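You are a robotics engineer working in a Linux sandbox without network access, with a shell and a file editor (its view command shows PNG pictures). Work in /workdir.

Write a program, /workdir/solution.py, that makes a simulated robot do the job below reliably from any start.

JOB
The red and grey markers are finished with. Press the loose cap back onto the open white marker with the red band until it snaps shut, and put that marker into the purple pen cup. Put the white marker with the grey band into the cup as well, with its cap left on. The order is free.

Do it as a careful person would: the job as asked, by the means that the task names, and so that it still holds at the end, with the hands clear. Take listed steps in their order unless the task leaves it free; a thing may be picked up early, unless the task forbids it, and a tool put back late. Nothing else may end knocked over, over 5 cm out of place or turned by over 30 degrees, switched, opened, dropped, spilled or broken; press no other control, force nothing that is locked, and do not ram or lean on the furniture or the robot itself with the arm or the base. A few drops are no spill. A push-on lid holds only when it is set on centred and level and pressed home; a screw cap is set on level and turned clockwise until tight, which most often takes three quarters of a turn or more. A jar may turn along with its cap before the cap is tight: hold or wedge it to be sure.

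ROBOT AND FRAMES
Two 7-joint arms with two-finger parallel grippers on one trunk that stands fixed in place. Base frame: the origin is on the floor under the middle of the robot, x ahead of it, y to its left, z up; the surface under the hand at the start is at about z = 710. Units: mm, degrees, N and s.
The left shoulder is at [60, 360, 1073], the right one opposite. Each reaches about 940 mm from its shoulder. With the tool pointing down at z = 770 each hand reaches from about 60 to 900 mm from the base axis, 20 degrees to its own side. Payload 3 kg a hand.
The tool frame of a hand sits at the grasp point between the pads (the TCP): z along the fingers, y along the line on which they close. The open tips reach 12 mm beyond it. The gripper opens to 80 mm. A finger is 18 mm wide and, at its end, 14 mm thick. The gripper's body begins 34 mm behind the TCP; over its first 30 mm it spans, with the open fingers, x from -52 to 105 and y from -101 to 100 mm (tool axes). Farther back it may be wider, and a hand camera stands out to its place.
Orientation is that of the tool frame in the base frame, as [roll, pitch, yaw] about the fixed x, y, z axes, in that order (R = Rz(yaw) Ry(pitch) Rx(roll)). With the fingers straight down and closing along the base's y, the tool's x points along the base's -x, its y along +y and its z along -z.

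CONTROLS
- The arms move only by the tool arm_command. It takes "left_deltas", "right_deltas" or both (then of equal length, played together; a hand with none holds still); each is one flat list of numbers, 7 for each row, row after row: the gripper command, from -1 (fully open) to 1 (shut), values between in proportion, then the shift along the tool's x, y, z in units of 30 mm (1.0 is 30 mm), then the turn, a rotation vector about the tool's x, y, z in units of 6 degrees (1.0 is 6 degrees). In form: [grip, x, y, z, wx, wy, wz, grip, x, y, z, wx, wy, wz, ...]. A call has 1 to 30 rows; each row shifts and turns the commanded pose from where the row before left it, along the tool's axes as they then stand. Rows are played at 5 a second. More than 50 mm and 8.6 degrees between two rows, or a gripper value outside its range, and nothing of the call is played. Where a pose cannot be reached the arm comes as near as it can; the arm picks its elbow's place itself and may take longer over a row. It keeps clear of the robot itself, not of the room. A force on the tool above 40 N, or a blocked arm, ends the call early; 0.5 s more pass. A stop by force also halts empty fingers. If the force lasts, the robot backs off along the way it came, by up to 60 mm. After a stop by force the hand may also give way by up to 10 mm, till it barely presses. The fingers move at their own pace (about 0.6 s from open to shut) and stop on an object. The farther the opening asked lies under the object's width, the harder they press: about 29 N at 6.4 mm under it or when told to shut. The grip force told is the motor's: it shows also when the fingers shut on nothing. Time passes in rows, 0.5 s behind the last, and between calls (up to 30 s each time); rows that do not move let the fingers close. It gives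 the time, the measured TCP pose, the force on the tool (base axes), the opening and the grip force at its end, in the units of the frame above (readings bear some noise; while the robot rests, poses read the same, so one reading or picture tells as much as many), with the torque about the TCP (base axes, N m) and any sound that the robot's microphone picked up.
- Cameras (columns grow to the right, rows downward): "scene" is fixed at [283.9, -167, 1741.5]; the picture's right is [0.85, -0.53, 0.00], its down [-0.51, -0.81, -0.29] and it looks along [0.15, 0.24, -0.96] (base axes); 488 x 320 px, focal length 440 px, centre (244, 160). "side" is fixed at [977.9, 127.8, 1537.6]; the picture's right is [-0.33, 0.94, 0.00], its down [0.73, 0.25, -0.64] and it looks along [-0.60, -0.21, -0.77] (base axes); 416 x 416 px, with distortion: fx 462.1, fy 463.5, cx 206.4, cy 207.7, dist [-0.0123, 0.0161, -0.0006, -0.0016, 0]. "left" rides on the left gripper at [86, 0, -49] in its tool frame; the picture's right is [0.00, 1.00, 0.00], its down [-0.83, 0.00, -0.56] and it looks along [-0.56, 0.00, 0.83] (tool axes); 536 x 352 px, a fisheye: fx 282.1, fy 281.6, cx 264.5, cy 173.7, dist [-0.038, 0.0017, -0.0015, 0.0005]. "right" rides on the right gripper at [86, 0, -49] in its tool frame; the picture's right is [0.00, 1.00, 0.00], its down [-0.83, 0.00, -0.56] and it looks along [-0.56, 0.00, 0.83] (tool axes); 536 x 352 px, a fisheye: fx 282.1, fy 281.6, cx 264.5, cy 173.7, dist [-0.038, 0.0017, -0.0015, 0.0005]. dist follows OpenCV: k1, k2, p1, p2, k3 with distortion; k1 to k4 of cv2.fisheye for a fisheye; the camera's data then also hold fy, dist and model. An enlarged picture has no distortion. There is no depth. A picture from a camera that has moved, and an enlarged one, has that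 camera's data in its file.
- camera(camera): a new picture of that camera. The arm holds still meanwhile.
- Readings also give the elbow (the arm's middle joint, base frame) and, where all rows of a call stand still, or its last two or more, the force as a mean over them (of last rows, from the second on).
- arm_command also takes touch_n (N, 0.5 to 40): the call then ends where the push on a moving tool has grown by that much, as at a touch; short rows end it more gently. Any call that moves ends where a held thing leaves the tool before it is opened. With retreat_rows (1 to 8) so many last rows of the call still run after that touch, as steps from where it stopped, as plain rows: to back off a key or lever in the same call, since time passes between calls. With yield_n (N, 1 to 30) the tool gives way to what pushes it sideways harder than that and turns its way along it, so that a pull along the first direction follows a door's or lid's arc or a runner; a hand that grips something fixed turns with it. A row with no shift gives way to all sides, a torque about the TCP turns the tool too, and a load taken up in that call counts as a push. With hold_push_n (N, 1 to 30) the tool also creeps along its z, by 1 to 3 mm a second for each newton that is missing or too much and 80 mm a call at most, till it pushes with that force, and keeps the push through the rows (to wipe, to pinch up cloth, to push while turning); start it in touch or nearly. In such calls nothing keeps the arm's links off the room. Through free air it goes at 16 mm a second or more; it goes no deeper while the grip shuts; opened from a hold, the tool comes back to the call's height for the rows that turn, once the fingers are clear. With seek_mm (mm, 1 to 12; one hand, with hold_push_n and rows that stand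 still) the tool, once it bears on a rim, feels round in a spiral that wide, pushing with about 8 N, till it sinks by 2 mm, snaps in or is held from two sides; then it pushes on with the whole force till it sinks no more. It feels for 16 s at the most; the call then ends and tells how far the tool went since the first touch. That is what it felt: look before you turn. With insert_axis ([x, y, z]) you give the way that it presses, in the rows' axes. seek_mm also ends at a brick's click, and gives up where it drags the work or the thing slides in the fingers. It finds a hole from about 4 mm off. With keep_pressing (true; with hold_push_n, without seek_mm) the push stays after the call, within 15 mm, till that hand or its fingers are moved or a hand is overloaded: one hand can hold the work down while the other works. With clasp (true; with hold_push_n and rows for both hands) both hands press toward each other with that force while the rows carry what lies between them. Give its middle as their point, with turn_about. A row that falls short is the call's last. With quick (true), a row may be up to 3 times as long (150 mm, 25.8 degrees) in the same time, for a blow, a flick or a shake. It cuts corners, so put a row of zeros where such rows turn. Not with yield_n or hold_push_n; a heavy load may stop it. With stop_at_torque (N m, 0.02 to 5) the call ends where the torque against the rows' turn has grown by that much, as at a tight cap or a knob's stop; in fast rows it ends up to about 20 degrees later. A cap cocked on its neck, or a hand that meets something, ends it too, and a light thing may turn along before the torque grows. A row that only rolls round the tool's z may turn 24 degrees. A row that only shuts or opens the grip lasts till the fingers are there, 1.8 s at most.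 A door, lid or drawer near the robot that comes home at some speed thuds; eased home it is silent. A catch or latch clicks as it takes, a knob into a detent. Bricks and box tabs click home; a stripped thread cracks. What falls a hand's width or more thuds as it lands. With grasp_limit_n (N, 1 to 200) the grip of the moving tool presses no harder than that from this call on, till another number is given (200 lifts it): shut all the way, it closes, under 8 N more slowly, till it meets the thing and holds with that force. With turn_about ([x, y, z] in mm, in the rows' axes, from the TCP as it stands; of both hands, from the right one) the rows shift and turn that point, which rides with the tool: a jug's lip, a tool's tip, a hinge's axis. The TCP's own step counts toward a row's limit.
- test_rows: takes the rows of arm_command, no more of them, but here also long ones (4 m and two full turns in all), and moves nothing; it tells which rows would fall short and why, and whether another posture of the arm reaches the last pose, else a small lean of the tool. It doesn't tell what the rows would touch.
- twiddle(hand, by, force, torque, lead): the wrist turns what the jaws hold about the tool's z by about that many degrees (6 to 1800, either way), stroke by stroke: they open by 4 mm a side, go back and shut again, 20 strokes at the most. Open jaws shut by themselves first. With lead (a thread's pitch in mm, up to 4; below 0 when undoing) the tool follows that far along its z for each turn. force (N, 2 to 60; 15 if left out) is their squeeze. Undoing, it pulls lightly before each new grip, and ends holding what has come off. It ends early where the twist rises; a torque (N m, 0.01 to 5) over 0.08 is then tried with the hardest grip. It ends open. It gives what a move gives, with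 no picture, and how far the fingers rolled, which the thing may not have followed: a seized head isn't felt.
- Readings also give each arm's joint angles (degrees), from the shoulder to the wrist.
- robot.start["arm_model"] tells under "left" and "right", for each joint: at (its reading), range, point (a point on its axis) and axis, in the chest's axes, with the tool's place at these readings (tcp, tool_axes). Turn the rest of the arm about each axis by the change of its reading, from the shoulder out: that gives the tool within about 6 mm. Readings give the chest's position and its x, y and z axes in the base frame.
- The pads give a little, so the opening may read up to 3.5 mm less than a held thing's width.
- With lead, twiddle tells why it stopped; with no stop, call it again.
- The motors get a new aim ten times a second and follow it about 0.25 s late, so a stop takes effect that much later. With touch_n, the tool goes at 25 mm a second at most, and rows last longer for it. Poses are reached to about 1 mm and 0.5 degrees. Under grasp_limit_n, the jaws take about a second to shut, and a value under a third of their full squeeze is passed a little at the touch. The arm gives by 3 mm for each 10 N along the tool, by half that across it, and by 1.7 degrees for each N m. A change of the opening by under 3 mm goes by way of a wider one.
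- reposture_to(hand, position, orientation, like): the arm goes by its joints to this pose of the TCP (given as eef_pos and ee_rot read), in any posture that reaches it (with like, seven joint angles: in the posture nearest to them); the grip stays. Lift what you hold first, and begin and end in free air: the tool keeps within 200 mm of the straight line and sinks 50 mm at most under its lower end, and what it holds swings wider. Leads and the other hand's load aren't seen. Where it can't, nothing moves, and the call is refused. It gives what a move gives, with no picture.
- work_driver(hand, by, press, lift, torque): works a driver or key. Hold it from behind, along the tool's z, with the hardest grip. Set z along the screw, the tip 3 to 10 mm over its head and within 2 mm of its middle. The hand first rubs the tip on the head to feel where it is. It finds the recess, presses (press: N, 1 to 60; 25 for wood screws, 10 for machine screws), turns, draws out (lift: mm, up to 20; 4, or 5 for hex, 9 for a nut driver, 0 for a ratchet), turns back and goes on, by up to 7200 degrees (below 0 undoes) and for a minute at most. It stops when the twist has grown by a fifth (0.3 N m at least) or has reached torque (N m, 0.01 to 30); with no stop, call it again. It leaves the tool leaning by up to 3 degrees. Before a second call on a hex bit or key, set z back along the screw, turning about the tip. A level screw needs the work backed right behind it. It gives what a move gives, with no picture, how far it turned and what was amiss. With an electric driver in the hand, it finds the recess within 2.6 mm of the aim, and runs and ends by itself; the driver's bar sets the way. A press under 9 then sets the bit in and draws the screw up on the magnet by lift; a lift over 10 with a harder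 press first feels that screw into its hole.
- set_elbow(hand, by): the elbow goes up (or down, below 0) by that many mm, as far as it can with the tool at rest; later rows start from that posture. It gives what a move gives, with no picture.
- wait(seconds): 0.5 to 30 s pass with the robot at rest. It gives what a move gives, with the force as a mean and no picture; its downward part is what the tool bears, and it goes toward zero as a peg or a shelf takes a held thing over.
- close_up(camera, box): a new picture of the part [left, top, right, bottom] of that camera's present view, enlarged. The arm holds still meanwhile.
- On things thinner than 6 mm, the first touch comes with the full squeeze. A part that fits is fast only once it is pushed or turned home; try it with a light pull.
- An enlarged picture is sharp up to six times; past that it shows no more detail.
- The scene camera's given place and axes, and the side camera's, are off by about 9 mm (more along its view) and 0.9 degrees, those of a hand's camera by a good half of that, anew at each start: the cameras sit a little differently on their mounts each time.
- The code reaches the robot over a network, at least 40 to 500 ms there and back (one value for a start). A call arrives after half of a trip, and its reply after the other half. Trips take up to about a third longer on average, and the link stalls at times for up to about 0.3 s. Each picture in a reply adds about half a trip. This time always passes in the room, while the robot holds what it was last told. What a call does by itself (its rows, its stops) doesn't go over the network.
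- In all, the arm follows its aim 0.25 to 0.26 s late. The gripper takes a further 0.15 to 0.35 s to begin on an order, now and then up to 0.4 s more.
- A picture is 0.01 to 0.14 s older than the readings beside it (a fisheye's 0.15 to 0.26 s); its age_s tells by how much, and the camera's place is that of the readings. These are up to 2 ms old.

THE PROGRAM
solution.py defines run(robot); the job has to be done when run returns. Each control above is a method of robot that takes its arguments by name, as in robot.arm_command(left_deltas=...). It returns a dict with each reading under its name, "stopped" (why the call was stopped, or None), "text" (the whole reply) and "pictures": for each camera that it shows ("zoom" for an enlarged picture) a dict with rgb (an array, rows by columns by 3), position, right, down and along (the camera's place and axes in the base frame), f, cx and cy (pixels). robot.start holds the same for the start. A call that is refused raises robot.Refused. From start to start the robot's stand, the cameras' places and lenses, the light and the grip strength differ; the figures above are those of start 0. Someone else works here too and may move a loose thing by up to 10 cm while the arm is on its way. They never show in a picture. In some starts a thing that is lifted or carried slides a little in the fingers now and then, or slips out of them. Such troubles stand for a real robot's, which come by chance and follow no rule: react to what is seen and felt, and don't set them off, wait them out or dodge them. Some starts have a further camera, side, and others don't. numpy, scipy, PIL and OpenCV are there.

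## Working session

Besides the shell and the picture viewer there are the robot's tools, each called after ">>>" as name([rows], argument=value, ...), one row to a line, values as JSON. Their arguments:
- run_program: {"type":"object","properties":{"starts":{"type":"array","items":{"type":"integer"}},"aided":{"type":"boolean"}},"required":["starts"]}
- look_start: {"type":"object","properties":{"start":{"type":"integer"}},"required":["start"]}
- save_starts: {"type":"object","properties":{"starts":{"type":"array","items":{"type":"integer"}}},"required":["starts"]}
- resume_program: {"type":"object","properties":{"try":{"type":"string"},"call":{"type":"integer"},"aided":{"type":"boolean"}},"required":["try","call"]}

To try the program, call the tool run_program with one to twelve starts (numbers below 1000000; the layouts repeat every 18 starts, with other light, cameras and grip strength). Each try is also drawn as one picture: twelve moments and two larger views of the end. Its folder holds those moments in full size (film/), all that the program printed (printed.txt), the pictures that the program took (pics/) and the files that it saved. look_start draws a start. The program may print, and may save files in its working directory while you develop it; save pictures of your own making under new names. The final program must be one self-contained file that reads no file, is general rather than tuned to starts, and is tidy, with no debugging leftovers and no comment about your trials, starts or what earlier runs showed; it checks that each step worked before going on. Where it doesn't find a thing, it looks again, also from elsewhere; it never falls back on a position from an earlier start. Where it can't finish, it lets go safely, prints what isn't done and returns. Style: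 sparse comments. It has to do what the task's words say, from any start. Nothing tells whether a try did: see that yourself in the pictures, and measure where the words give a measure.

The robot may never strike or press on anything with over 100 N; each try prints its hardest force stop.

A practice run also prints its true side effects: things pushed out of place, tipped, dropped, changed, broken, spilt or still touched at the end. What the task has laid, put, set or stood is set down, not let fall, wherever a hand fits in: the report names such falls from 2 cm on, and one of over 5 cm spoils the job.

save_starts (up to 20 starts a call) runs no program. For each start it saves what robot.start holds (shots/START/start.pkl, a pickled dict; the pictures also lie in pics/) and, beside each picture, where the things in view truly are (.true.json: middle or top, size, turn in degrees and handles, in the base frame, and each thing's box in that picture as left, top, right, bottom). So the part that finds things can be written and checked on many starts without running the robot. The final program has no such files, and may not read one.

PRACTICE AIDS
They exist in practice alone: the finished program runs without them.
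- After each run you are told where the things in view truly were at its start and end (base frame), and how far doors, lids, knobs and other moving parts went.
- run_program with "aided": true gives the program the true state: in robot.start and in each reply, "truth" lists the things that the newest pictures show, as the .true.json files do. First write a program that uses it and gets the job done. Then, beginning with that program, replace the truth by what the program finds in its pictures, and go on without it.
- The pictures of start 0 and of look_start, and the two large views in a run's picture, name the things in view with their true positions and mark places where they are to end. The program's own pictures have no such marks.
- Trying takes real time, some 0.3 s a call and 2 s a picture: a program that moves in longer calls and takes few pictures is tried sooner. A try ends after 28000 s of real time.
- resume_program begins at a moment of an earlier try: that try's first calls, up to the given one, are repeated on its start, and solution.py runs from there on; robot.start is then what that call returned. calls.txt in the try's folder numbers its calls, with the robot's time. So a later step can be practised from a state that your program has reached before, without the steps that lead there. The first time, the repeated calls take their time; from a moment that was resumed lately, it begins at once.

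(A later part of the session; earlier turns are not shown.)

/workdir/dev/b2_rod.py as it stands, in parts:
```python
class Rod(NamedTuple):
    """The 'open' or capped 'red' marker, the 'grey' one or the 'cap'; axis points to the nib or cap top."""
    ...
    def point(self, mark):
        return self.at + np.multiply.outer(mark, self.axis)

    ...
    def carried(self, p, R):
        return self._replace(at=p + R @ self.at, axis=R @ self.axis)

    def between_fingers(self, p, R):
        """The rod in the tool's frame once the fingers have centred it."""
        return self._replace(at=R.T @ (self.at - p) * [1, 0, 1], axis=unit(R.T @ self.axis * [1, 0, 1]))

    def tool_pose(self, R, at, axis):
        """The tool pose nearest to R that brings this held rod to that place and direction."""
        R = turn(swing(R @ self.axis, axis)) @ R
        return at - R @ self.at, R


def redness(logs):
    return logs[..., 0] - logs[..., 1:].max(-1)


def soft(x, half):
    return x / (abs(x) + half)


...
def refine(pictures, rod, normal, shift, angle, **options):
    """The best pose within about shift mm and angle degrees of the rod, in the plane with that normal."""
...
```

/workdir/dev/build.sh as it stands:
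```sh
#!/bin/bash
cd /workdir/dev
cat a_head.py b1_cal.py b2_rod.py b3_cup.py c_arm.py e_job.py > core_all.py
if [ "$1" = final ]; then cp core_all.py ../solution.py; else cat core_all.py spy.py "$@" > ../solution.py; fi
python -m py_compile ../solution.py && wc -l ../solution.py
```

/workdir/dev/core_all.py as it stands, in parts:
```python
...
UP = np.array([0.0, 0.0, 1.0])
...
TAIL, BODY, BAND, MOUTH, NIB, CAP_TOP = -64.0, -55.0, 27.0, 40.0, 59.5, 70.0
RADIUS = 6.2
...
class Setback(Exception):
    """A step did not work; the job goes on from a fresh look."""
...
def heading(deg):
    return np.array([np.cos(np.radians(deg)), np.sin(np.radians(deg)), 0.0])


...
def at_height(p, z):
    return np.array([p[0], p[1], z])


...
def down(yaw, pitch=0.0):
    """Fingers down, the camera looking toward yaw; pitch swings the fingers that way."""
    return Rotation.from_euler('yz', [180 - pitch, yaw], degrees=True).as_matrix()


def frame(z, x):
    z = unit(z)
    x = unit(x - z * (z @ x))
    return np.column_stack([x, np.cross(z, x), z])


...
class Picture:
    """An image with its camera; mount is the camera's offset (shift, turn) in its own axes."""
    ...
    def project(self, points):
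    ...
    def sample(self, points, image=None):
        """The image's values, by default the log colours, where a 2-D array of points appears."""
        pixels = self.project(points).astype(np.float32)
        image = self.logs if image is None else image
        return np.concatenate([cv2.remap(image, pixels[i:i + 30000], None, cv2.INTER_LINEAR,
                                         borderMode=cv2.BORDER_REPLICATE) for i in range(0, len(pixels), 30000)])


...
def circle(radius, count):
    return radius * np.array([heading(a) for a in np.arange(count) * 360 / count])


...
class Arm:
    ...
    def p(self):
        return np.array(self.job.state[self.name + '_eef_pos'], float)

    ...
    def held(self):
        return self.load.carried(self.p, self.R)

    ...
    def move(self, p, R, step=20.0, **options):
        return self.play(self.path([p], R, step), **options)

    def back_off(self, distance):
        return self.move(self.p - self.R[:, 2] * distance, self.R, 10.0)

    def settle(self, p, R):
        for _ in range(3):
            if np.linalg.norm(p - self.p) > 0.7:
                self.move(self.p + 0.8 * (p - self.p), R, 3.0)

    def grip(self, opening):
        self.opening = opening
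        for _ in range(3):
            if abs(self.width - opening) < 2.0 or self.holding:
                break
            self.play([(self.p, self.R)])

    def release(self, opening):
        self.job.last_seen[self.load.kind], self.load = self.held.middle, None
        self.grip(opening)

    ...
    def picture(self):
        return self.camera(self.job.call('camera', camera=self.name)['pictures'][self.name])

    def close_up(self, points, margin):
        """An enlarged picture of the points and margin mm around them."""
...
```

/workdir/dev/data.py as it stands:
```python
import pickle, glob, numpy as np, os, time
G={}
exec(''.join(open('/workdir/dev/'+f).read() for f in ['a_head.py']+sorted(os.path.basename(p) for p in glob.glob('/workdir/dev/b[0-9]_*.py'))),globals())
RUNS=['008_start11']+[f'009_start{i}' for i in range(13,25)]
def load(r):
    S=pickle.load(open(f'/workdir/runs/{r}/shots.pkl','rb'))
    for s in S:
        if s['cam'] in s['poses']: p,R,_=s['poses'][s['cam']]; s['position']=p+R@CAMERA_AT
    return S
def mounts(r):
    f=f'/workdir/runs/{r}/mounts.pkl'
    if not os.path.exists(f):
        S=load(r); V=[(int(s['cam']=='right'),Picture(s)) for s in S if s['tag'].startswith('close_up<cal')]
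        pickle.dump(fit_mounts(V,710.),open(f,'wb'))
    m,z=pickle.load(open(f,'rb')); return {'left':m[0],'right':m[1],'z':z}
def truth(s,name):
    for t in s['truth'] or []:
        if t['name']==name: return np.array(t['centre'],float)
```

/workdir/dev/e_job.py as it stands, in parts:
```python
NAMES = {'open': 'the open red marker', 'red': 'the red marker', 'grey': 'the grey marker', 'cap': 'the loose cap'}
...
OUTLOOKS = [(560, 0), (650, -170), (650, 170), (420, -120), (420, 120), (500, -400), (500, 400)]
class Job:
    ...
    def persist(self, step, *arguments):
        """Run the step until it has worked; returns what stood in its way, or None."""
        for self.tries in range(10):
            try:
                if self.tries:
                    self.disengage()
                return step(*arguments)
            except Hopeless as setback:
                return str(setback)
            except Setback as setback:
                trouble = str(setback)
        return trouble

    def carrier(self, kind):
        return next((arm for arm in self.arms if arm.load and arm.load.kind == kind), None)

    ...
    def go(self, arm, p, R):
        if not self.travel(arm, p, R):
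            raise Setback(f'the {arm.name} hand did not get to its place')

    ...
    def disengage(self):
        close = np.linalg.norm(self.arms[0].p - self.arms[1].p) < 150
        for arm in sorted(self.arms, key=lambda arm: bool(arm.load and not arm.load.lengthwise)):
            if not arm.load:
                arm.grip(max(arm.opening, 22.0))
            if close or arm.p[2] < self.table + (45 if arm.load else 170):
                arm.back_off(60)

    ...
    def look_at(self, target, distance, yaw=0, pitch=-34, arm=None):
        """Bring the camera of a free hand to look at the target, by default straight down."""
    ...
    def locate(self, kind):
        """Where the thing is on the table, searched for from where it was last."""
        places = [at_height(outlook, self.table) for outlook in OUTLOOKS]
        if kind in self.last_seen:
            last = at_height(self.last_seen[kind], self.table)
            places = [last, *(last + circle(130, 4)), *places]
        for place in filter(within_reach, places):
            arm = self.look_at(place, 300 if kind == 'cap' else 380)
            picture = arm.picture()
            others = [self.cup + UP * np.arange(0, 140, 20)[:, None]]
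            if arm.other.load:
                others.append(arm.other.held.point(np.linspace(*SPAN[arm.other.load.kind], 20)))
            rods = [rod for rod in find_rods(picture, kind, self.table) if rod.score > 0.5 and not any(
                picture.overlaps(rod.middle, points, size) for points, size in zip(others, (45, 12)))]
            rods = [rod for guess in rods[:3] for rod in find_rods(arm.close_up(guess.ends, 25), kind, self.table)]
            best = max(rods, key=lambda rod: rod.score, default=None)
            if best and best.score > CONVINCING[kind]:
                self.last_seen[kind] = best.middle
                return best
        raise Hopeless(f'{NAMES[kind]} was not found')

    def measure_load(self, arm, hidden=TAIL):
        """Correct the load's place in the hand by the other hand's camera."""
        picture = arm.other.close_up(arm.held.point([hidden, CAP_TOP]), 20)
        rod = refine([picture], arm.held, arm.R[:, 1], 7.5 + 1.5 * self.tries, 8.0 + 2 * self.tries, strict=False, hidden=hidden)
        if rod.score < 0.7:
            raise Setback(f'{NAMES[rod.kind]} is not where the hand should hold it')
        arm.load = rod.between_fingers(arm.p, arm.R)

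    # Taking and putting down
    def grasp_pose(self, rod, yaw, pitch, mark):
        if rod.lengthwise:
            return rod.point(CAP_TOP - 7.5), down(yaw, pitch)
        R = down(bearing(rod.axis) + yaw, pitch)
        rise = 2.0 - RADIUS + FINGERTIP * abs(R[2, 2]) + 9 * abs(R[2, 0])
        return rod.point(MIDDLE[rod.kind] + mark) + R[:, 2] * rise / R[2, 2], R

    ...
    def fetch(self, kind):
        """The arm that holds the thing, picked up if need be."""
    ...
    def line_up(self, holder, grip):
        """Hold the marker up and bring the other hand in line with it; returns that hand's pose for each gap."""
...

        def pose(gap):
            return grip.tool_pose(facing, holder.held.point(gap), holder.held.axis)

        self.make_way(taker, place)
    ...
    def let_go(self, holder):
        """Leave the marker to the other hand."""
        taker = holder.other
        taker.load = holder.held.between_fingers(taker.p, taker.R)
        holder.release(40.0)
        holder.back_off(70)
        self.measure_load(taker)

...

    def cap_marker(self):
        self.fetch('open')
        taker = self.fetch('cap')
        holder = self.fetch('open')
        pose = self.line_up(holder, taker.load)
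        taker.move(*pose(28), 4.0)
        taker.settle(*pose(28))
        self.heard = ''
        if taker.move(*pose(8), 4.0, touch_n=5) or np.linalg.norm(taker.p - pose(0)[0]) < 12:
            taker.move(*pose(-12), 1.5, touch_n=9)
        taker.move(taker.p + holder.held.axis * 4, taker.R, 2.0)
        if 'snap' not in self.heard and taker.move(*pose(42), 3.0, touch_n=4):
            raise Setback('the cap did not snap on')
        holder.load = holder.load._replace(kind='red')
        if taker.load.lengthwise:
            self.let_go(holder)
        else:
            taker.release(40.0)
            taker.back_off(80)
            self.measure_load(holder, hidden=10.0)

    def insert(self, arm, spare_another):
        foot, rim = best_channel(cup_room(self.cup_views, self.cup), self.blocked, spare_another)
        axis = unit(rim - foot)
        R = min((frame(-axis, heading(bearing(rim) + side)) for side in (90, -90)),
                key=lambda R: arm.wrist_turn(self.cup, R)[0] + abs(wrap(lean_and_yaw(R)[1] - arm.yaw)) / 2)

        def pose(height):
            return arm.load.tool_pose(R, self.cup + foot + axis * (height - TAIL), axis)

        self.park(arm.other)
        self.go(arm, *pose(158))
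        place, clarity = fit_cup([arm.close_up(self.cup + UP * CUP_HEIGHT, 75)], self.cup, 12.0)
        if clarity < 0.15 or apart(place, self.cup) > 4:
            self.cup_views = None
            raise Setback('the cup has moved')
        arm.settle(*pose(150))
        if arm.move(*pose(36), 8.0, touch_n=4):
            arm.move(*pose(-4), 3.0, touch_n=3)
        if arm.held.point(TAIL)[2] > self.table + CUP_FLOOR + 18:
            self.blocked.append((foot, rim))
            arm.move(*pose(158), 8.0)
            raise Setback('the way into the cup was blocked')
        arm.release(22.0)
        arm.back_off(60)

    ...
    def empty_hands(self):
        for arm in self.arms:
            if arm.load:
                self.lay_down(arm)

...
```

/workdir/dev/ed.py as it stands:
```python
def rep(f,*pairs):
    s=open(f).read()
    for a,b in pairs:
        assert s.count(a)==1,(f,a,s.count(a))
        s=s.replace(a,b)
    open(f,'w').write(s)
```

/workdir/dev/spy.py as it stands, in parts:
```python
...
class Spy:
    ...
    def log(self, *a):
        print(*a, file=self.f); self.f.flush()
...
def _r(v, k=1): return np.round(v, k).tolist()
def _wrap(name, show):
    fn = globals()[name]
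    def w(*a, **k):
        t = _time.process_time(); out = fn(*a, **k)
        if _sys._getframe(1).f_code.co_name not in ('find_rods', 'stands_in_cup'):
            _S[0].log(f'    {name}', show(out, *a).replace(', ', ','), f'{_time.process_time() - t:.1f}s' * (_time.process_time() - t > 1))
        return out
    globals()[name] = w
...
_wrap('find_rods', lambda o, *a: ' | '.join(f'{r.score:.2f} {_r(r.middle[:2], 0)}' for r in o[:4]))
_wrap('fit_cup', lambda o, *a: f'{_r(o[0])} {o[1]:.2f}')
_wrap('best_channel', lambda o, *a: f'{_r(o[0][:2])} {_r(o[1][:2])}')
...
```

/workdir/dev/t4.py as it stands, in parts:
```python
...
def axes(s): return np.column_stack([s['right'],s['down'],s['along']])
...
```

View /workdir/v/a.png

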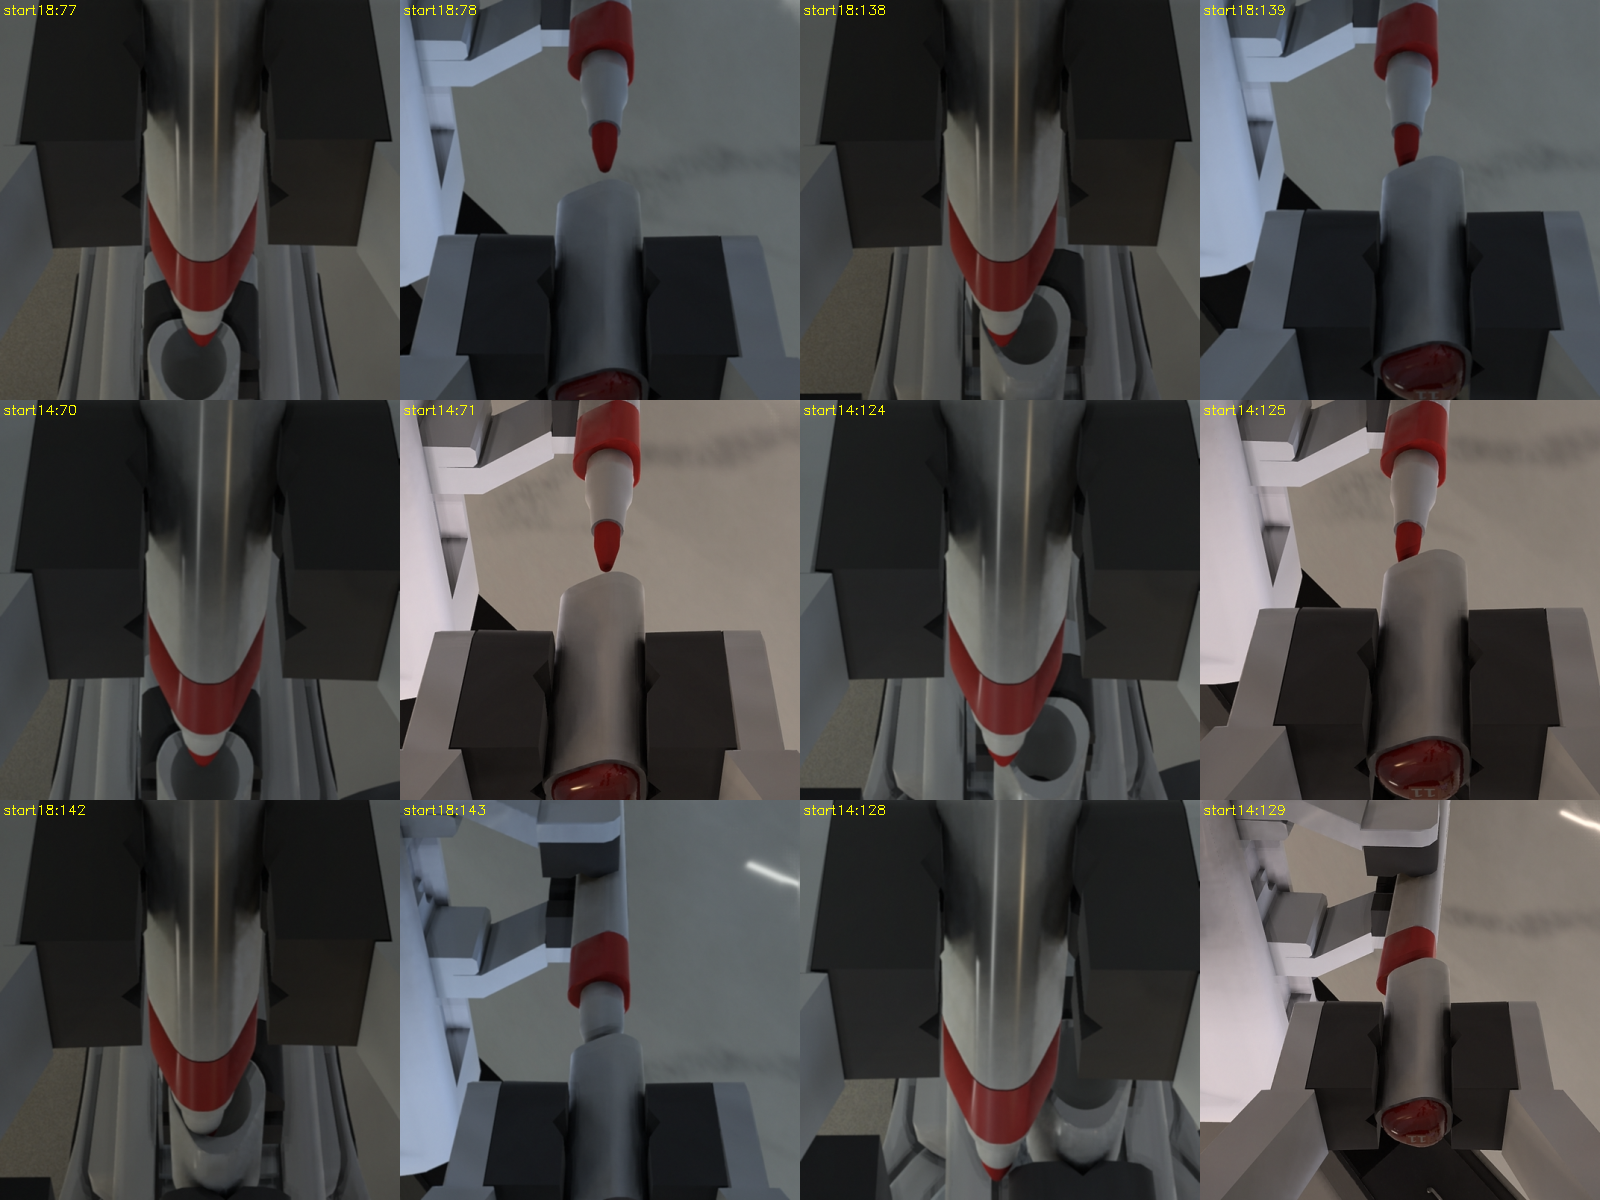

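```bash
cd /workdir/runs; for d in 013_start13 013_start16 013_start17 013_start21 013_start23 013_start24; do echo $d $(grep fit_mounts $d/log.txt); grep -E "refine cap|find_rods 1.[3-9][0-9] \[6[12]" $d/log.txt | cut -c1-110 | tail -4; grep -A3 "refine cap" $d/log.txt | grep -E "grip|move<pick" | tail -1 | cut -c1-80; grep -E "grip<pick.* l \[6[12]" $d/log.txt | cut -c1-70; done
```

```text
013_start13 fit_mounts [[1.1,1.1,-1.9],[3.2,1.3,-0.3]] 709.9 8.4s
    find_rods 1.57 [618.0,-20.0] | 0.96 [623.0,-39.0] | 0.88 [635.0,-26.0] | 0.61 [613.0,-20.0] 
    find_rods 1.55 [618.0,-20.0] | 0.96 [623.0,-39.0] | 0.87 [633.0,-26.0] | 0.60 [612.0,-20.0] 
    refine cap 1.53 [618.0,-20.0,725.0] [0.0,0.0,1.0] err[-1.6,0.9,-0.1] moved[0.8,-0.2,0.0] 0.0d 
    refine cap 1.42 [619.0,-20.0,725.0] [0.0,0.0,1.0] err[-0.8,0.9,-0.1] moved[0.8,0.0,0.0] 0.0d 
80 152s move<pick<fetch<cap_marker l [620,-21,747] w32.5 F[0.3,0.1,0.8] j[25,50,
86 160s grip<pick<fetch<cap_marker l [619,-20,733] w11.7 F[-0.2,0.0,0.
013_start16 fit_mounts [[-2.6,-1.7,8.5],[0.6,3.8,-1.6]] 709.6 9.0s
    find_rods 1.59 [618.0,-70.0] | 0.84 [638.0,-74.0] | 0.77 [637.0,-67.0] | 0.72 [620.0,-82.0] 
    find_rods 1.59 [619.0,-70.0] | 0.85 [638.0,-74.0] | 0.78 [637.0,-68.0] | 0.73 [620.0,-82.0] 
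    refine cap 1.55 [618.0,-70.0,725.0] [0.0,0.0,1.0] err[-1.6,1.1,-0.4] moved[-0.2,0.4,0.0] 0.0d 
    refine cap 1.55 [617.0,-70.0,725.0] [0.0,0.0,1.0] err[-2.7,1.3,-0.4] moved[-1.1,0.2,0.0] 0.0d 
128 257s move<pick<fetch<cap_marker l [617,-70,732] w31.5 F[0.0,0.8,0.0] j[36,56
129 258s grip<pick<fetch<cap_marker l [617,-70,732] w11.8 F[0.3,-0.4,-
013_start17 fit_mounts [[4.4,-0.0,-2.6],[0.1,2.2,-1.1]] 709.7 10.4s
    find_rods 1.55 [620.0,-69.0] | 1.01 [624.0,-87.0] | 0.83 [636.0,-76.0] | 0.78 [633.0,-83.0] 
    find_rods 1.56 [619.0,-69.0] | 1.00 [624.0,-87.0] | 0.82 [616.0,-85.0] | 0.76 [634.0,-82.0] 
    refine cap 1.40 [620.0,-70.0,725.0] [0.0,0.0,1.0] err[0.1,1.5,-0.3] moved[0.8,-0.2,0.0] 0.0d 
    refine cap 1.35 [619.0,-70.0,725.0] [0.0,0.0,1.0] err[-1.0,0.7,-0.3] moved[-1.1,-0.8,0.0] 0.0d 
77 154s move<pick<fetch<cap_marker l [618,-70,732] w32.2 F[1.1,-0.2,0.0] j[40,56
78 156s grip<pick<fetch<cap_marker l [618,-70,732] w11.3 F[0.6,-0.4,-0
013_start21 fit_mounts [[-0.8,-3.6,2.1],[-3.8,-6.1,-2.4]] 710.1 12.7s
    find_rods 1.51 [618.0,31.0] | 0.93 [641.0,33.0] | 0.90 [628.0,21.0] | 0.86 [628.0,39.0] 
    find_rods 1.51 [618.0,31.0] | 0.96 [638.0,32.0] | 0.94 [625.0,21.0] | 0.80 [627.0,40.0] 
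    refine cap 1.20 [620.0,32.0,725.0] [0.0,0.0,1.0] err[0.6,1.6,0.1] moved[1.1,0.9,0.0] 0.0d 
    refine cap 1.13 [616.0,32.0,725.0] [0.0,0.0,1.0] err[-2.8,2.0,0.1] moved[-3.4,0.4,0.0] 0.0d 
89 185s move<pick<fetch<cap_marker l [616,32,733] w32.3 F[0.6,-0.3,-0.1] j[34,47
73 160s grip<pick<fetch<cap_marker l [618,30,732] w11.7 F[-0.3,-0.4,-0
82 173s grip<pick<fetch<cap_marker l [628,33,925] w32.3 F[-0.2,-0.7,0.
90 186s grip<pick<fetch<cap_marker l [616,32,733] w11.7 F[-0.1,0.2,0.2
013_start23 fit_mounts [[0.3,2.9,-1.2],[2.1,-4.0,6.8]] 709.9 8.7s
    refine cap 1.38 [619.0,-69.0,725.0] [0.0,0.0,1.0] err[-0.6,1.8,-0.1] moved[0.8,0.8,0.0] 0.0d 
    refine cap 1.34 [617.0,-69.0,725.0] [0.0,0.0,1.0] err[-2.8,1.8,-0.1] moved[-2.2,0.0,0.0] 0.0d 
    find_rods 1.43 [618.0,-195.0] | 0.84 [649.0,-152.0] | 0.81 [650.0,-166.0] | 0.73 [610.0,-129.0] 
    find_rods 1.89 [617.0,-195.0] | 0.90 [626.0,-193.0] | 0.84 [608.0,-193.0] | 0.74 [589.0,-179.0] 
97 186s move<pick<fetch<cap_marker l [617,-70,733] w31.6 F[0.8,1.5,-0.1] j[24,58
98 188s grip<pick<fetch<cap_marker l [617,-70,733] w11.5 F[0.0,0.6,-0.
013_start24 fit_mounts [[1.9,3.1,-4.9],[-3.0,-0.9,1.1]] 709.6 7.7s
    find_rods 1.59 [618.0,30.0] | 1.22 [633.0,36.0] | 0.93 [622.0,42.0] | 0.92 [633.0,27.0] 
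    find_rods 1.59 [618.0,30.0] | 1.24 [634.0,36.0] | 0.94 [622.0,42.0] | 0.92 [632.0,27.0] 
    refine cap 1.50 [620.0,30.0,725.0] [0.0,0.0,1.0] err[-0.1,0.9,-0.4] moved[1.5,-0.2,0.0] 0.0d 
    refine cap 1.45 [619.0,30.0,725.0] [0.0,0.0,1.0] err[-0.6,1.1,-0.4] moved[-0.6,0.2,0.0] 0.0d 
85 159s move<pick<fetch<cap_marker l [620,30,732] w32.2 F[1.0,-0.4,0.0] j[19,49,
86 160s grip<pick<fetch<cap_marker l [619,30,732] w11.8 F[0.1,0.0,0.4]
```

```bash
cd /workdir/dev; cat >> b2_rod.py <<'E'


def mouth_error(picture, marker, cap):
    """How far the cap's dark bore lies from where it is thought to be, taking the nib as the reference."""
    R = frame(cap.axis, picture.axes[:, 0])
    steps = np.arange(-7.0, 7.1, 0.25)
    shifts = np.array(list(itertools.product(steps, steps, [0.0]))) @ R.T
    hole, rim = (picture.sample(cap.point(MOUTH) + shifts[:, None] + circle(radius, 36) @ R.T).mean(2) for radius in (3.9, 5.1))
    scores = soft(rim - hole, 0.15).mean(1)
    nib = np.clip(redness(picture.sample(marker.point([NIB, NIB + 2])[:, None] + steps[:, None] * R[:, 0])) - 0.3, 0, 0.4).sum(0)
    return shifts[np.argmax(scores)], R[:, 0] * (nib @ steps) / (nib.sum() + 1e-6), scores.max(), R
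E
cat > t14.py <<'E'
from data import *
ims=[]
for r,ns,hl,cz in (('014_start18',(77,138),[-1.5,0,8.1],8.3),('014_start14',(70,124),[-.4,0,7.5],7.2)):
    for s in load(r):
        if s['n'] in ns:
            pic=Picture(s,s['mount']); P=s['poses']
            m=Rod('open',np.array(hl),-heading(0)).carried(*P['right'][:2]); c=Rod('cap',UP*(55+cz),-UP).carried(*P['left'][:2])
            sh,nib,sc,R=mouth_error(pic,m,c); Rt=P['left'][1]
            print(r,s['n'],(Rt.T@sh).round(2),(Rt.T@nib).round(2),round(sc,2),'believed off',(Rt.T@(c.point(40)-m.point(68))).round(1))
            im=s['rgb'][...,::-1].copy()
            for q in pic.project(c.point(40)+sh+circle(4.5,24)@R.T): cv2.circle(im,tuple(q.astype(int)),1,(0,255,0))
            for q in pic.project(m.point([59.5,61.5,64])+nib): cv2.circle(im,tuple(q.astype(int)),1,(255,255,0))
            ims.append(cv2.resize(im,(400,400)))
cv2.imwrite('/workdir/v/a.png',np.hstack(ims))
E
python t14.py
```

```text
014_start18 77 [-1.5   0.76  0.  ] [-0.19  0.    0.  ] 0.72 believed off [ 0.1 -0.4 -0.3]
014_start18 138 [-1.23  1.51  0.  ] [-0.19  0.    0.  ] 0.53 believed off [4.3 3.1 1. ]
014_start14 70 [ 0.01 -0.75 -0.  ] [-0.34 -0.    0.  ] 0.56 believed off [-0.1  0.4 -0.2]
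014_start14 124 [-0.25  0.25  0.  ] [-0.34 -0.    0.  ] 0.52 believed off [ 5.   4.4 -0.1]
```

View /workdir/v/a.png

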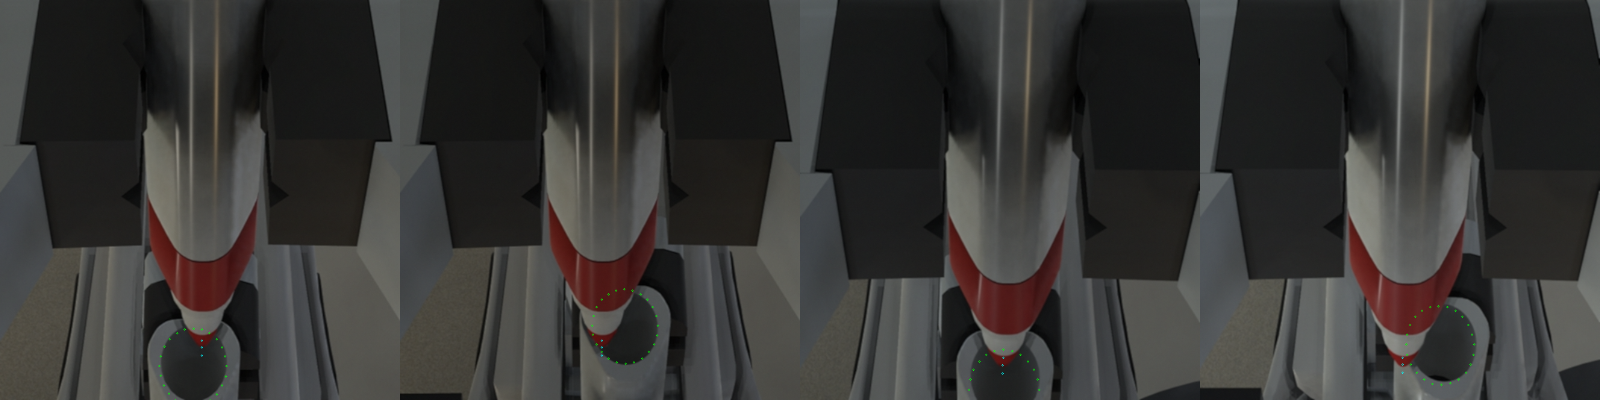

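```bash
cd /workdir/dev; python - <<'E'
from ed import rep
rep('b2_rod.py',("    return shifts[np.argmax(scores)], R[:, 0] * (nib @ steps) / (nib.sum() + 1e-6), scores.max(), R\n",
"    return (shifts[np.argmax(scores)] - R[:, 0] * (nib @ steps) / (nib.sum() + 1e-6)) * (scores.max() > 0.3)\n"))
s=open('e_job.py').read()
i=s.index("    def cap_marker(self):"); j=s.index("    def insert(self")
s=s[:i]+'''    def press_cap(self, holder, pose):
        """Centre the cap on the nib and press it home; True once it is fast."""
        taker = holder.other
        for aside in 0.0, 2.5, -2.5:
            taker.move(*pose(29), 4.0)
            error = mouth_error(holder.close_up(taker.held.point(MOUTH), 12), holder.held, taker.held)
            taker.load = taker.held._replace(at=taker.held.at + error).between_fingers(taker.p, taker.R)
            taker.settle(*pose(28, aside))
            self.heard = ''
            taker.move(*pose(8, aside), 3.0, touch_n=4)
            if (taker.held.at - holder.held.at) @ holder.held.axis < 18:
                taker.move(*pose(-14, aside), 1.5, touch_n=9)
            taker.move(taker.p + holder.held.axis * 3, taker.R, 2.0)
            if 'snap' in self.heard or not taker.move(*pose(32, aside), 3.0, touch_n=4):
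                return True
        return False

    def cap_marker(self):
        if self.carrier('red'):
            return
        for kind in 'open', 'cap', 'open':
            holder = self.fetch(kind)
        taker = holder.other
        if not taker.load:
            raise Setback('one hand had to serve for both the marker and the cap')
        if not self.press_cap(holder, self.line_up(holder, taker.load)):
            self.disengage()
            self.empty_hands()
            raise Setback('the cap did not snap on')
        holder.load = holder.load._replace(kind='red')
        if taker.load.lengthwise:
            self.let_go(holder)
        else:
            taker.release(40.0)
            taker.back_off(80)

'''+s[j:]
open('e_job.py','w').write(s)
rep('e_job.py',
('''        def pose(gap):
            return grip.tool_pose(facing, holder.held.point(gap), holder.held.axis)
''','''        def pose(gap, aside=0.0):
            return (taker.load or grip).tool_pose(facing, holder.held.point(gap) + facing[:, 1] * aside, holder.held.axis)
'''),
('''        rod = refine([picture], arm.held, arm.R[:, 1], 7.5 + 1.5 * self.tries, 8.0 + 2 * self.tries, strict=False, hidden=hidden)
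        if rod.score < 0.7:
            raise Setback(f'{NAMES[rod.kind]} is not where the hand should hold it')
        arm.load = rod.between_fingers(arm.p, arm.R)
''','''        for reach in 7.5, 20.0:
            rod = refine([picture], arm.held, arm.R[:, 1], reach, reach, strict=False, hidden=hidden)
            if rod.score > 0.9:
                arm.load = rod.between_fingers(arm.p, arm.R)
                return
'''),
("rise = 2.0 - RADIUS","rise = 0.7 - RADIUS"),
("for self.tries in range(10):","for self.tries in range(16):"),
('''        places = [at_height(outlook, self.table) for outlook in OUTLOOKS]
        if kind in self.last_seen:
            last = at_height(self.last_seen[kind], self.table)
            places = [last, *(last + circle(130, 4)), *places]
        for place in filter(within_reach, places):
            arm = self.look_at(place, 300 if kind == 'cap' else 380)
''','''        views = [(outlook, 0, -34) for outlook in OUTLOOKS]
        if kind in self.last_seen:
            views = [(self.last_seen[kind], *way) for way in ((0, -34), (0, 0), (90, 0), (180, 0), (-90, 0))] + views
        for place, yaw, pitch in views:
            arm = self.look_at(at_height(place, self.table), 300 if kind == 'cap' else 380, yaw, pitch)
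'''),
)
rep('spy.py',("_wrap('fit_cup'","_wrap('mouth_error', lambda o, *a: f'{_r(o)}')\n_wrap('fit_cup'"))
E
cat > x2.py <<'E'

def dev(robot):
    job = Job(robot)
    job.persist(job.calibrate); job.persist(job.find_cup); job.persist(job.fetch, 'open'); job.persist(job.fetch, 'cap')
    taker = job.carrier('cap')
    rng = np.random.default_rng(int(abs(job.state['pictures']['left']['rgb'].mean() * 1000)) % 100000)
    job.go(taker, np.array([630, taker.p[1], 830.]), down(rng.uniform(-90, 60), rng.choice([-35, 30])))
    taker.release(60); taker.back_off(30); robot.log('DROPPED', job.heard)
    robot.log('END', job.persist(job.cap_marker))
    job.persist(job.survey_cup)
    robot.log('END', job.persist(job.stow, 'red'))
    job.persist(job.finish)
E
./build.sh x2.py
```

```text
1110 ../solution.py
```

>>> run_program(starts=[14,15,18,19], aided=true)

```text
start 14: the program ran to its end; ended at 139 s after 66 calls; force stops 0; side effects: marker red is still touched; marker red/cap is still touched; picture: runs/015_start14/film.png
truly, at the start (base frame, mm): red marker middle [681.0, -181.0, 716.0], turned -127.0 degrees; pen cup middle [432.0, 61.0, 759.0], turned -90.0 degrees; grey marker middle [330.0, -84.0, 716.0], turned -92.0 degrees; lilac marker cap middle [465.0, 81.0, 820.0], turned -154.0 degrees; mint green marker cap middle [451.0, 73.0, 823.0], turned -139.0 degrees; pine green marker cap middle [463.0, 41.0, 826.0], turned 106.0 degrees; salmon marker cap middle [451.0, 30.0, 829.0], turned 79.0 degrees; yellow marker cap middle [438.0, 22.0, 825.0], turned 84.0 degrees; light blue marker cap middle [396.0, 67.0, 831.0], turned 27.0 degrees; striped drawing middle [402.0, -276.0, 711.0]; turquoise marker cap middle [423.0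, 24.0, 825.0], turned 101.0 degrees; pine green marker middle [456.0, 59.0, 775.0], turned 106.0 degrees; salmon marker middle [455.0, 44.0, 777.0], turned 79.0 degrees; lilac marker middle [443.0, 68.0, 772.0], turned -154.0 degrees; orchid pink marker cap middle [403.0, 37.0, 819.0], turned 62.0 degrees; yellow marker middle [442.0, 43.0, 775.0], turned 84.0 degrees
truly, at the end (base frame, mm): red marker middle [681.0, -288.0, 774.0], turned 137.0 degrees; pen cup middle [432.0, 61.0, 759.0], turned -90.0 degrees; grey marker middle [330.0, -84.0, 716.0], turned -92.0 degrees; red marker cap middle [620.0, -70.0, 776.0], turned -90.0 degrees; emerald green marker cap middle [517.0, -103.0, 716.0], turned 103.0 degrees; emerald green marker middle [505.0, -49.0, 716.0], turned 101.0 degrees; rose pink marker cap middle [503.0, -111.0, 716.0], turned 101.0 degrees; rose pink marker middle [492.0, -57.0, 716.0], turned 103.0 degrees; peach marker cap middle [486.0, -92.0, 716.0], turned 103.0 degrees; cornflower blue marker cap middle [474.0, -97.0, 716.0], turned 31.0 degrees; peach marker middle [475.0, -39.0, 716.0], turned 101.0 degrees; mauve marker cap middle [463.0, -104.0, 716.0], turned 148.0 degrees; cornflower blue marker middle [462.0, -44.0, 716.0], turned 23.0 degrees; mauve marker middle [450.0, -51.0, 716.0], turned 166.0 degrees; pine green marker cap middle [463.0, 41.0, 826.0], turned 106.0 degrees; salmon marker cap middle [451.0, 30.0, 829.0], turned 79.0 degrees
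EXC 'left'

start 15: the program ran to its end; ended at 154 s after 77 calls; force stops 0; side effects: marker red is still touched; marker red/cap is still touched; picture: runs/015_start15/film.png
truly, at the start (base frame, mm): red marker middle [681.0, -131.0, 716.0], turned -127.0 degrees; pen cup middle [432.0, 111.0, 759.0], turned -90.0 degrees; grey marker middle [330.0, -34.0, 716.0], turned -92.0 degrees; lilac marker cap middle [465.0, 131.0, 820.0], turned -154.0 degrees; mint green marker cap middle [451.0, 123.0, 823.0], turned -139.0 degrees; pine green marker cap middle [463.0, 91.0, 826.0], turned 106.0 degrees; light blue marker cap middle [396.0, 117.0, 831.0], turned 27.0 degrees; salmon marker cap middle [451.0, 80.0, 829.0], turned 79.0 degrees; yellow marker cap middle [438.0, 72.0, 825.0], turned 84.0 degrees; turquoise marker cap middle [423.0, 74.0, 825.0], turned 101.0 degrees; orchid pink marker cap middle [403.0, 87.0, 819.0], turned 62.0 degrees; pine green marker middle [456.0, 109.0, 775.0], turned 106.0 degrees; salmon marker middle [455.0, 94.0, 777.0], turned 79.0 degrees; lilac marker middle [443.0, 118.0, 772.0], turned -154.0 degrees; light blue marker middle [407.0, 123.0, 777.0], turned 27.0 degrees; mint green marker middle [435.0, 107.0, 774.0], turned -139.0 degrees
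truly, at the end (base frame, mm): red marker middle [681.0, -240.0, 774.0], turned 120.0 degrees; pen cup middle [432.0, 111.0, 759.0], turned -90.0 degrees; grey marker middle [330.0, -34.0, 716.0], turned -92.0 degrees; red marker cap middle [620.0, -19.0, 774.0], turned -90.0 degrees; emerald green marker cap middle [517.0, -53.0, 716.0], turned 103.0 degrees; emerald green marker middle [505.0, 1.0, 716.0], turned 101.0 degrees; rose pink marker cap middle [503.0, -61.0, 716.0], turned 101.0 degrees; rose pink marker middle [492.0, -7.0, 716.0], turned 103.0 degrees; peach marker cap middle [486.0, -42.0, 716.0], turned 103.0 degrees; cornflower blue marker cap middle [474.0, -47.0, 716.0], turned 31.0 degrees; peach marker middle [475.0, 11.0, 716.0], turned 101.0 degrees; mauve marker cap middle [463.0, -54.0, 716.0], turned 148.0 degrees; cornflower blue marker middle [462.0, 6.0, 716.0], turned 23.0 degrees; mauve marker middle [450.0, -1.0, 716.0], turned 166.0 degrees; pine green marker cap middle [463.0, 91.0, 826.0], turned 106.0 degrees; salmon marker middle [455.0, 94.0, 777.0], turned 79.0 degrees
truly, parts that move: table drawer slides from 0 (shut) to 300 (open) mm: 0 at the start, 0 to 0 on the way, 0 at the end
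EXC 'left'

start 18: the program ran to its end; ended at 157 s after 73 calls; force stops 0; side effects: marker red is still touched; marker red/cap is still touched; picture: runs/015_start18/film.png
truly, at the start (base frame, mm): red marker middle [681.0, -81.0, 716.0], turned -127.0 degrees; pen cup middle [432.0, 161.0, 759.0], turned -90.0 degrees; grey marker middle [330.0, 16.0, 716.0], turned -92.0 degrees; mint green marker cap middle [451.0, 173.0, 823.0], turned -139.0 degrees; lilac marker cap middle [465.0, 181.0, 820.0], turned -154.0 degrees; light blue marker cap middle [396.0, 167.0, 831.0], turned 27.0 degrees; pine green marker cap middle [463.0, 141.0, 826.0], turned 106.0 degrees; salmon marker cap middle [451.0, 130.0, 829.0], turned 79.0 degrees; yellow marker cap middle [438.0, 122.0, 825.0], turned 84.0 degrees; turquoise marker cap middle [423.0, 124.0, 825.0], turned 101.0 degrees; orchid pink marker cap middle [403.0, 137.0, 819.0], turned 62.0 degrees; light blue marker middle [407.0, 173.0, 777.0], turned 27.0 degrees; pine green marker middle [456.0, 159.0, 775.0], turned 106.0 degrees; lilac marker middle [443.0, 168.0, 772.0], turned -154.0 degrees; salmon marker middle [455.0, 144.0, 777.0], turned 79.0 degrees; mint green marker middle [435.0, 157.0, 774.0], turned -139.0 degrees
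truly, at the end (base frame, mm): red marker middle [673.0, -222.0, 774.0], turned -70.0 degrees; pen cup middle [432.0, 161.0, 759.0], turned -90.0 degrees; grey marker middle [330.0, 16.0, 716.0], turned -92.0 degrees; red marker cap middle [620.0, 29.0, 774.0], turned -90.0 degrees; emerald green marker cap middle [517.0, -3.0, 716.0], turned 103.0 degrees; emerald green marker middle [505.0, 51.0, 716.0], turned 101.0 degrees; rose pink marker cap middle [503.0, -11.0, 716.0], turned 101.0 degrees; rose pink marker middle [492.0, 43.0, 716.0], turned 103.0 degrees; peach marker cap middle [486.0, 8.0, 716.0], turned 103.0 degrees; cornflower blue marker cap middle [474.0, 3.0, 716.0], turned 31.0 degrees; peach marker middle [475.0, 61.0, 716.0], turned 101.0 degrees; mauve marker cap middle [463.0, -4.0, 716.0], turned 148.0 degrees; cornflower blue marker middle [462.0, 56.0, 716.0], turned 23.0 degrees; mauve marker middle [450.0, 49.0, 716.0], turned 166.0 degrees; pine green marker cap middle [463.0, 141.0, 826.0], turned 106.0 degrees; salmon marker middle [455.0, 144.0, 777.0], turned 79.0 degrees
truly, parts that move: table drawer slides from 0 (shut) to 300 (open) mm: 0 at the start, 0 to 0 on the way, 0 at the end
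EXC 'left'

start 19: the program ran to its end; ended at 226 s after 159 calls; force stops 0; side effects: marker red is still touched; picture: runs/015_start19/film.png
truly, at the start (base frame, mm): red marker middle [681.0, -131.0, 716.0], turned -127.0 degrees; pen cup middle [432.0, 111.0, 759.0], turned -90.0 degrees; grey marker middle [330.0, -34.0, 716.0], turned -92.0 degrees; lilac marker cap middle [465.0, 131.0, 820.0], turned -154.0 degrees; mint green marker cap middle [451.0, 123.0, 823.0], turned -139.0 degrees; pine green marker cap middle [463.0, 90.0, 826.0], turned 106.0 degrees; salmon marker cap middle [451.0, 80.0, 829.0], turned 79.0 degrees; light blue marker cap middle [397.0, 117.0, 831.0], turned 27.0 degrees; yellow marker cap middle [438.0, 72.0, 825.0], turned 84.0 degrees; turquoise marker cap middle [423.0, 74.0, 825.0], turned 101.0 degrees; pine green marker middle [456.0, 109.0, 775.0], turned 106.0 degrees; orchid pink marker cap middle [403.0, 87.0, 819.0], turned 62.0 degrees; salmon marker middle [455.0, 94.0, 777.0], turned 79.0 degrees; lilac marker middle [443.0, 118.0, 772.0], turned -154.0 degrees; yellow marker middle [442.0, 93.0, 775.0], turned 84.0 degrees; mint green marker middle [435.0, 107.0, 774.0], turned -139.0 degrees
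truly, at the end (base frame, mm): red marker middle [681.0, -221.0, 773.0], turned 65.0 degrees; pen cup middle [432.0, 111.0, 759.0], turned -90.0 degrees; grey marker middle [330.0, -34.0, 716.0], turned -92.0 degrees; red marker cap middle [620.0, -21.0, 725.0], turned -90.0 degrees; pine green marker cap middle [463.0, 90.0, 826.0], turned 106.0 degrees; salmon marker cap middle [451.0, 80.0, 829.0], turned 79.0 degrees; yellow marker cap middle [438.0, 72.0, 825.0], turned 84.0 degrees; emerald green marker cap middle [517.0, -53.0, 716.0], turned 103.0 degrees; lilac marker cap middle [465.0, 131.0, 820.0], turned -154.0 degrees; turquoise marker cap middle [423.0, 74.0, 825.0], turned 101.0 degrees; emerald green marker middle [505.0, 0.0, 716.0], turned 101.0 degrees; rose pink marker cap middle [503.0, -61.0, 716.0], turned 101.0 degrees; mint green marker cap middle [451.0, 123.0, 823.0], turned -139.0 degrees; rose pink marker middle [492.0, -7.0, 716.0], turned 103.0 degrees; peach marker cap middle [486.0, -42.0, 716.0], turned 103.0 degrees; salmon marker middle [455.0, 94.0, 777.0], turned 79.0 degrees
truly, parts that move: table drawer slides from 0 (shut) to 300 (open) mm: 0 at the start, 0 to 0 on the way, 0 at the end
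EXC 'left'
```

```bash
cd /workdir/runs; for d in 015_*; do echo == $d; sed -n '/DROPPED/,/END/p' $d/log.txt | sed -E 's/ F\[[^]]*\]//' | grep -E "^ |^[A-Z]|travel|stop|heard" | cut -c1-140 | head -45; done
```

```text
== 015_start14
== 015_start15
== 015_start18
== 015_start19
```

```bash
cd /workdir/runs; sed -E 's/ F\[[^]]*\]//' 015_start19/log.txt | sed -n '/^50 /,$p' | cut -c1-150 | head -42; grep -c SETBACK 015_start19/log.txt; cd ../dev; sed -i "s/job.state\['pictures'\]/robot.start['pictures']/" x2.py
```

```text
50 119s close_up<locate<fetch<dev l [601,-3,924] w80.1
    find_rods 1.54 [618.0,-20.0] | 0.99 [634.0,-18.0] | 0.96 [624.0,-39.0] | 0.91 [632.0,-28.0] 
51 119s close_up<locate<fetch<dev l [601,-3,924] w80.1
    find_rods 0.94 [400.0,-129.0] | 0.86 [400.0,-155.0] | 0.63 [450.0,-96.0] | 0.55 [434.0,-102.0] 
52 119s close_up<locate<fetch<dev l [601,-3,924] w80.1
    find_rods 1.07 [486.0,-313.0] | 1.04 [413.0,-307.0] | 0.94 [398.0,-222.0] | 0.90 [405.0,-286.0] 
53 122s grip<pick<fetch<dev l [601,-3,924] w32.0 j[24,48,8,67,11,95,28]
54 124s travel<pick<fetch<dev l [615,-14,922] w32.0 j[30,33,4,93,2,60,32] left hand out of reach, approached as far as the arm can: row 6 (row 6: the 
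  SETBACK the left hand did not get to its place
55 126s travel<look_at<locate<fetch l [630,-19,926] w80.2 j[26,49,7,64,8,89,29]
56 126s picture<locate<fetch<dev l [630,-19,926] w80.2
    find_rods 1.38 [620.0,-19.0] | 0.94 [428.0,-102.0] | 0.92 [634.0,-18.0] | 0.88 [404.0,-207.0] 
57 126s close_up<locate<fetch<dev l [630,-19,926] w80.2
    find_rods 1.56 [619.0,-20.0] | 1.01 [626.0,-29.0] | 0.99 [632.0,-26.0] | 0.87 [639.0,-15.0] 
58 126s close_up<locate<fetch<dev l [630,-19,926] w80.2
    find_rods 1.02 [493.0,-152.0] | 0.78 [502.0,-132.0] | 0.65 [497.0,-128.0] | 0.54 [435.0,-102.0] 
59 126s close_up<locate<fetch<dev l [630,-19,926] w80.2
    find_rods 1.55 [619.0,-20.0] | 0.99 [628.0,-28.0] | 0.95 [633.0,-21.0] | 0.76 [626.0,-7.0] 
60 130s grip<pick<fetch<dev l [630,-19,926] w32.3 j[26,49,7,64,8,89,29]
61 131s travel<pick<fetch<dev l [623,-20,926] w32.3 j[29,36,4,86,3,66,32] left hand out of reach, approached as far as the arm can: row 4 (row 4: the 
  SETBACK the left hand did not get to its place
62 133s travel<look_at<locate<fetch l [631,-21,926] w79.8 j[26,50,7,62,8,90,30]
63 133s picture<locate<fetch<dev l [631,-21,926] w79.8
    find_rods 1.31 [620.0,-19.0] | 0.93 [426.0,-102.0] | 0.90 [406.0,-292.0] | 0.86 [416.0,-306.0] 
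64 133s close_up<locate<fetch<dev l [631,-21,926] w79.8
    find_rods 1.55 [619.0,-20.0] | 0.99 [627.0,-29.0] | 0.98 [632.0,-22.0] | 0.73 [626.0,-6.0] 
65 133s close_up<locate<fetch<dev l [631,-21,926] w79.8
    find_rods 0.96 [507.0,-154.0] | 0.77 [502.0,-132.0] | 0.68 [498.0,-128.0] | 0.54 [435.0,-102.0] 
66 133s close_up<locate<fetch<dev l [631,-21,926] w79.8
    find_rods 1.01 [487.0,-316.0] | 0.99 [402.0,-301.0] | 0.97 [415.0,-307.0] | 0.88 [491.0,-221.0] 
67 137s grip<pick<fetch<dev l [632,-21,926] w32.3 j[26,50,7,62,8,90,30]
68 138s travel<pick<fetch<dev l [623,-20,926] w32.3 j[30,35,4,88,2,64,32] left hand out of reach, approached as far as the arm can: row 4 (row 4: the 
  SETBACK the left hand did not get to its place
69 140s travel<look_at<locate<fetch l [633,-21,925] w80.1 j[26,50,7,62,8,90,30]
70 140s picture<locate<fetch<dev l [633,-21,925] w80.1
    find_rods 1.38 [620.0,-20.0] | 0.96 [427.0,-103.0] | 0.90 [407.0,-292.0] | 0.82 [459.0,-141.0] 
71 140s close_up<locate<fetch<dev l [633,-21,925] w80.1
    find_rods 1.54 [619.0,-20.0] | 1.02 [628.0,-29.0] | 0.98 [632.0,-23.0] | 0.86 [632.0,-16.0] 
72 140s close_up<locate<fetch<dev l [633,-21,925] w80.1
    find_rods 0.90 [509.0,-154.0] | 0.75 [503.0,-132.0] | 0.58 [497.0,-128.0] | 0.58 [448.0,-144.0] 
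73 140s close_up<locate<fetch<dev l [633,-21,925] w80.1
    find_rods 1.03 [487.0,-316.0] | 0.99 [402.0,-301.0] | 0.97 [415.0,-308.0] | 0.93 [402.0,-288.0] 
16
```

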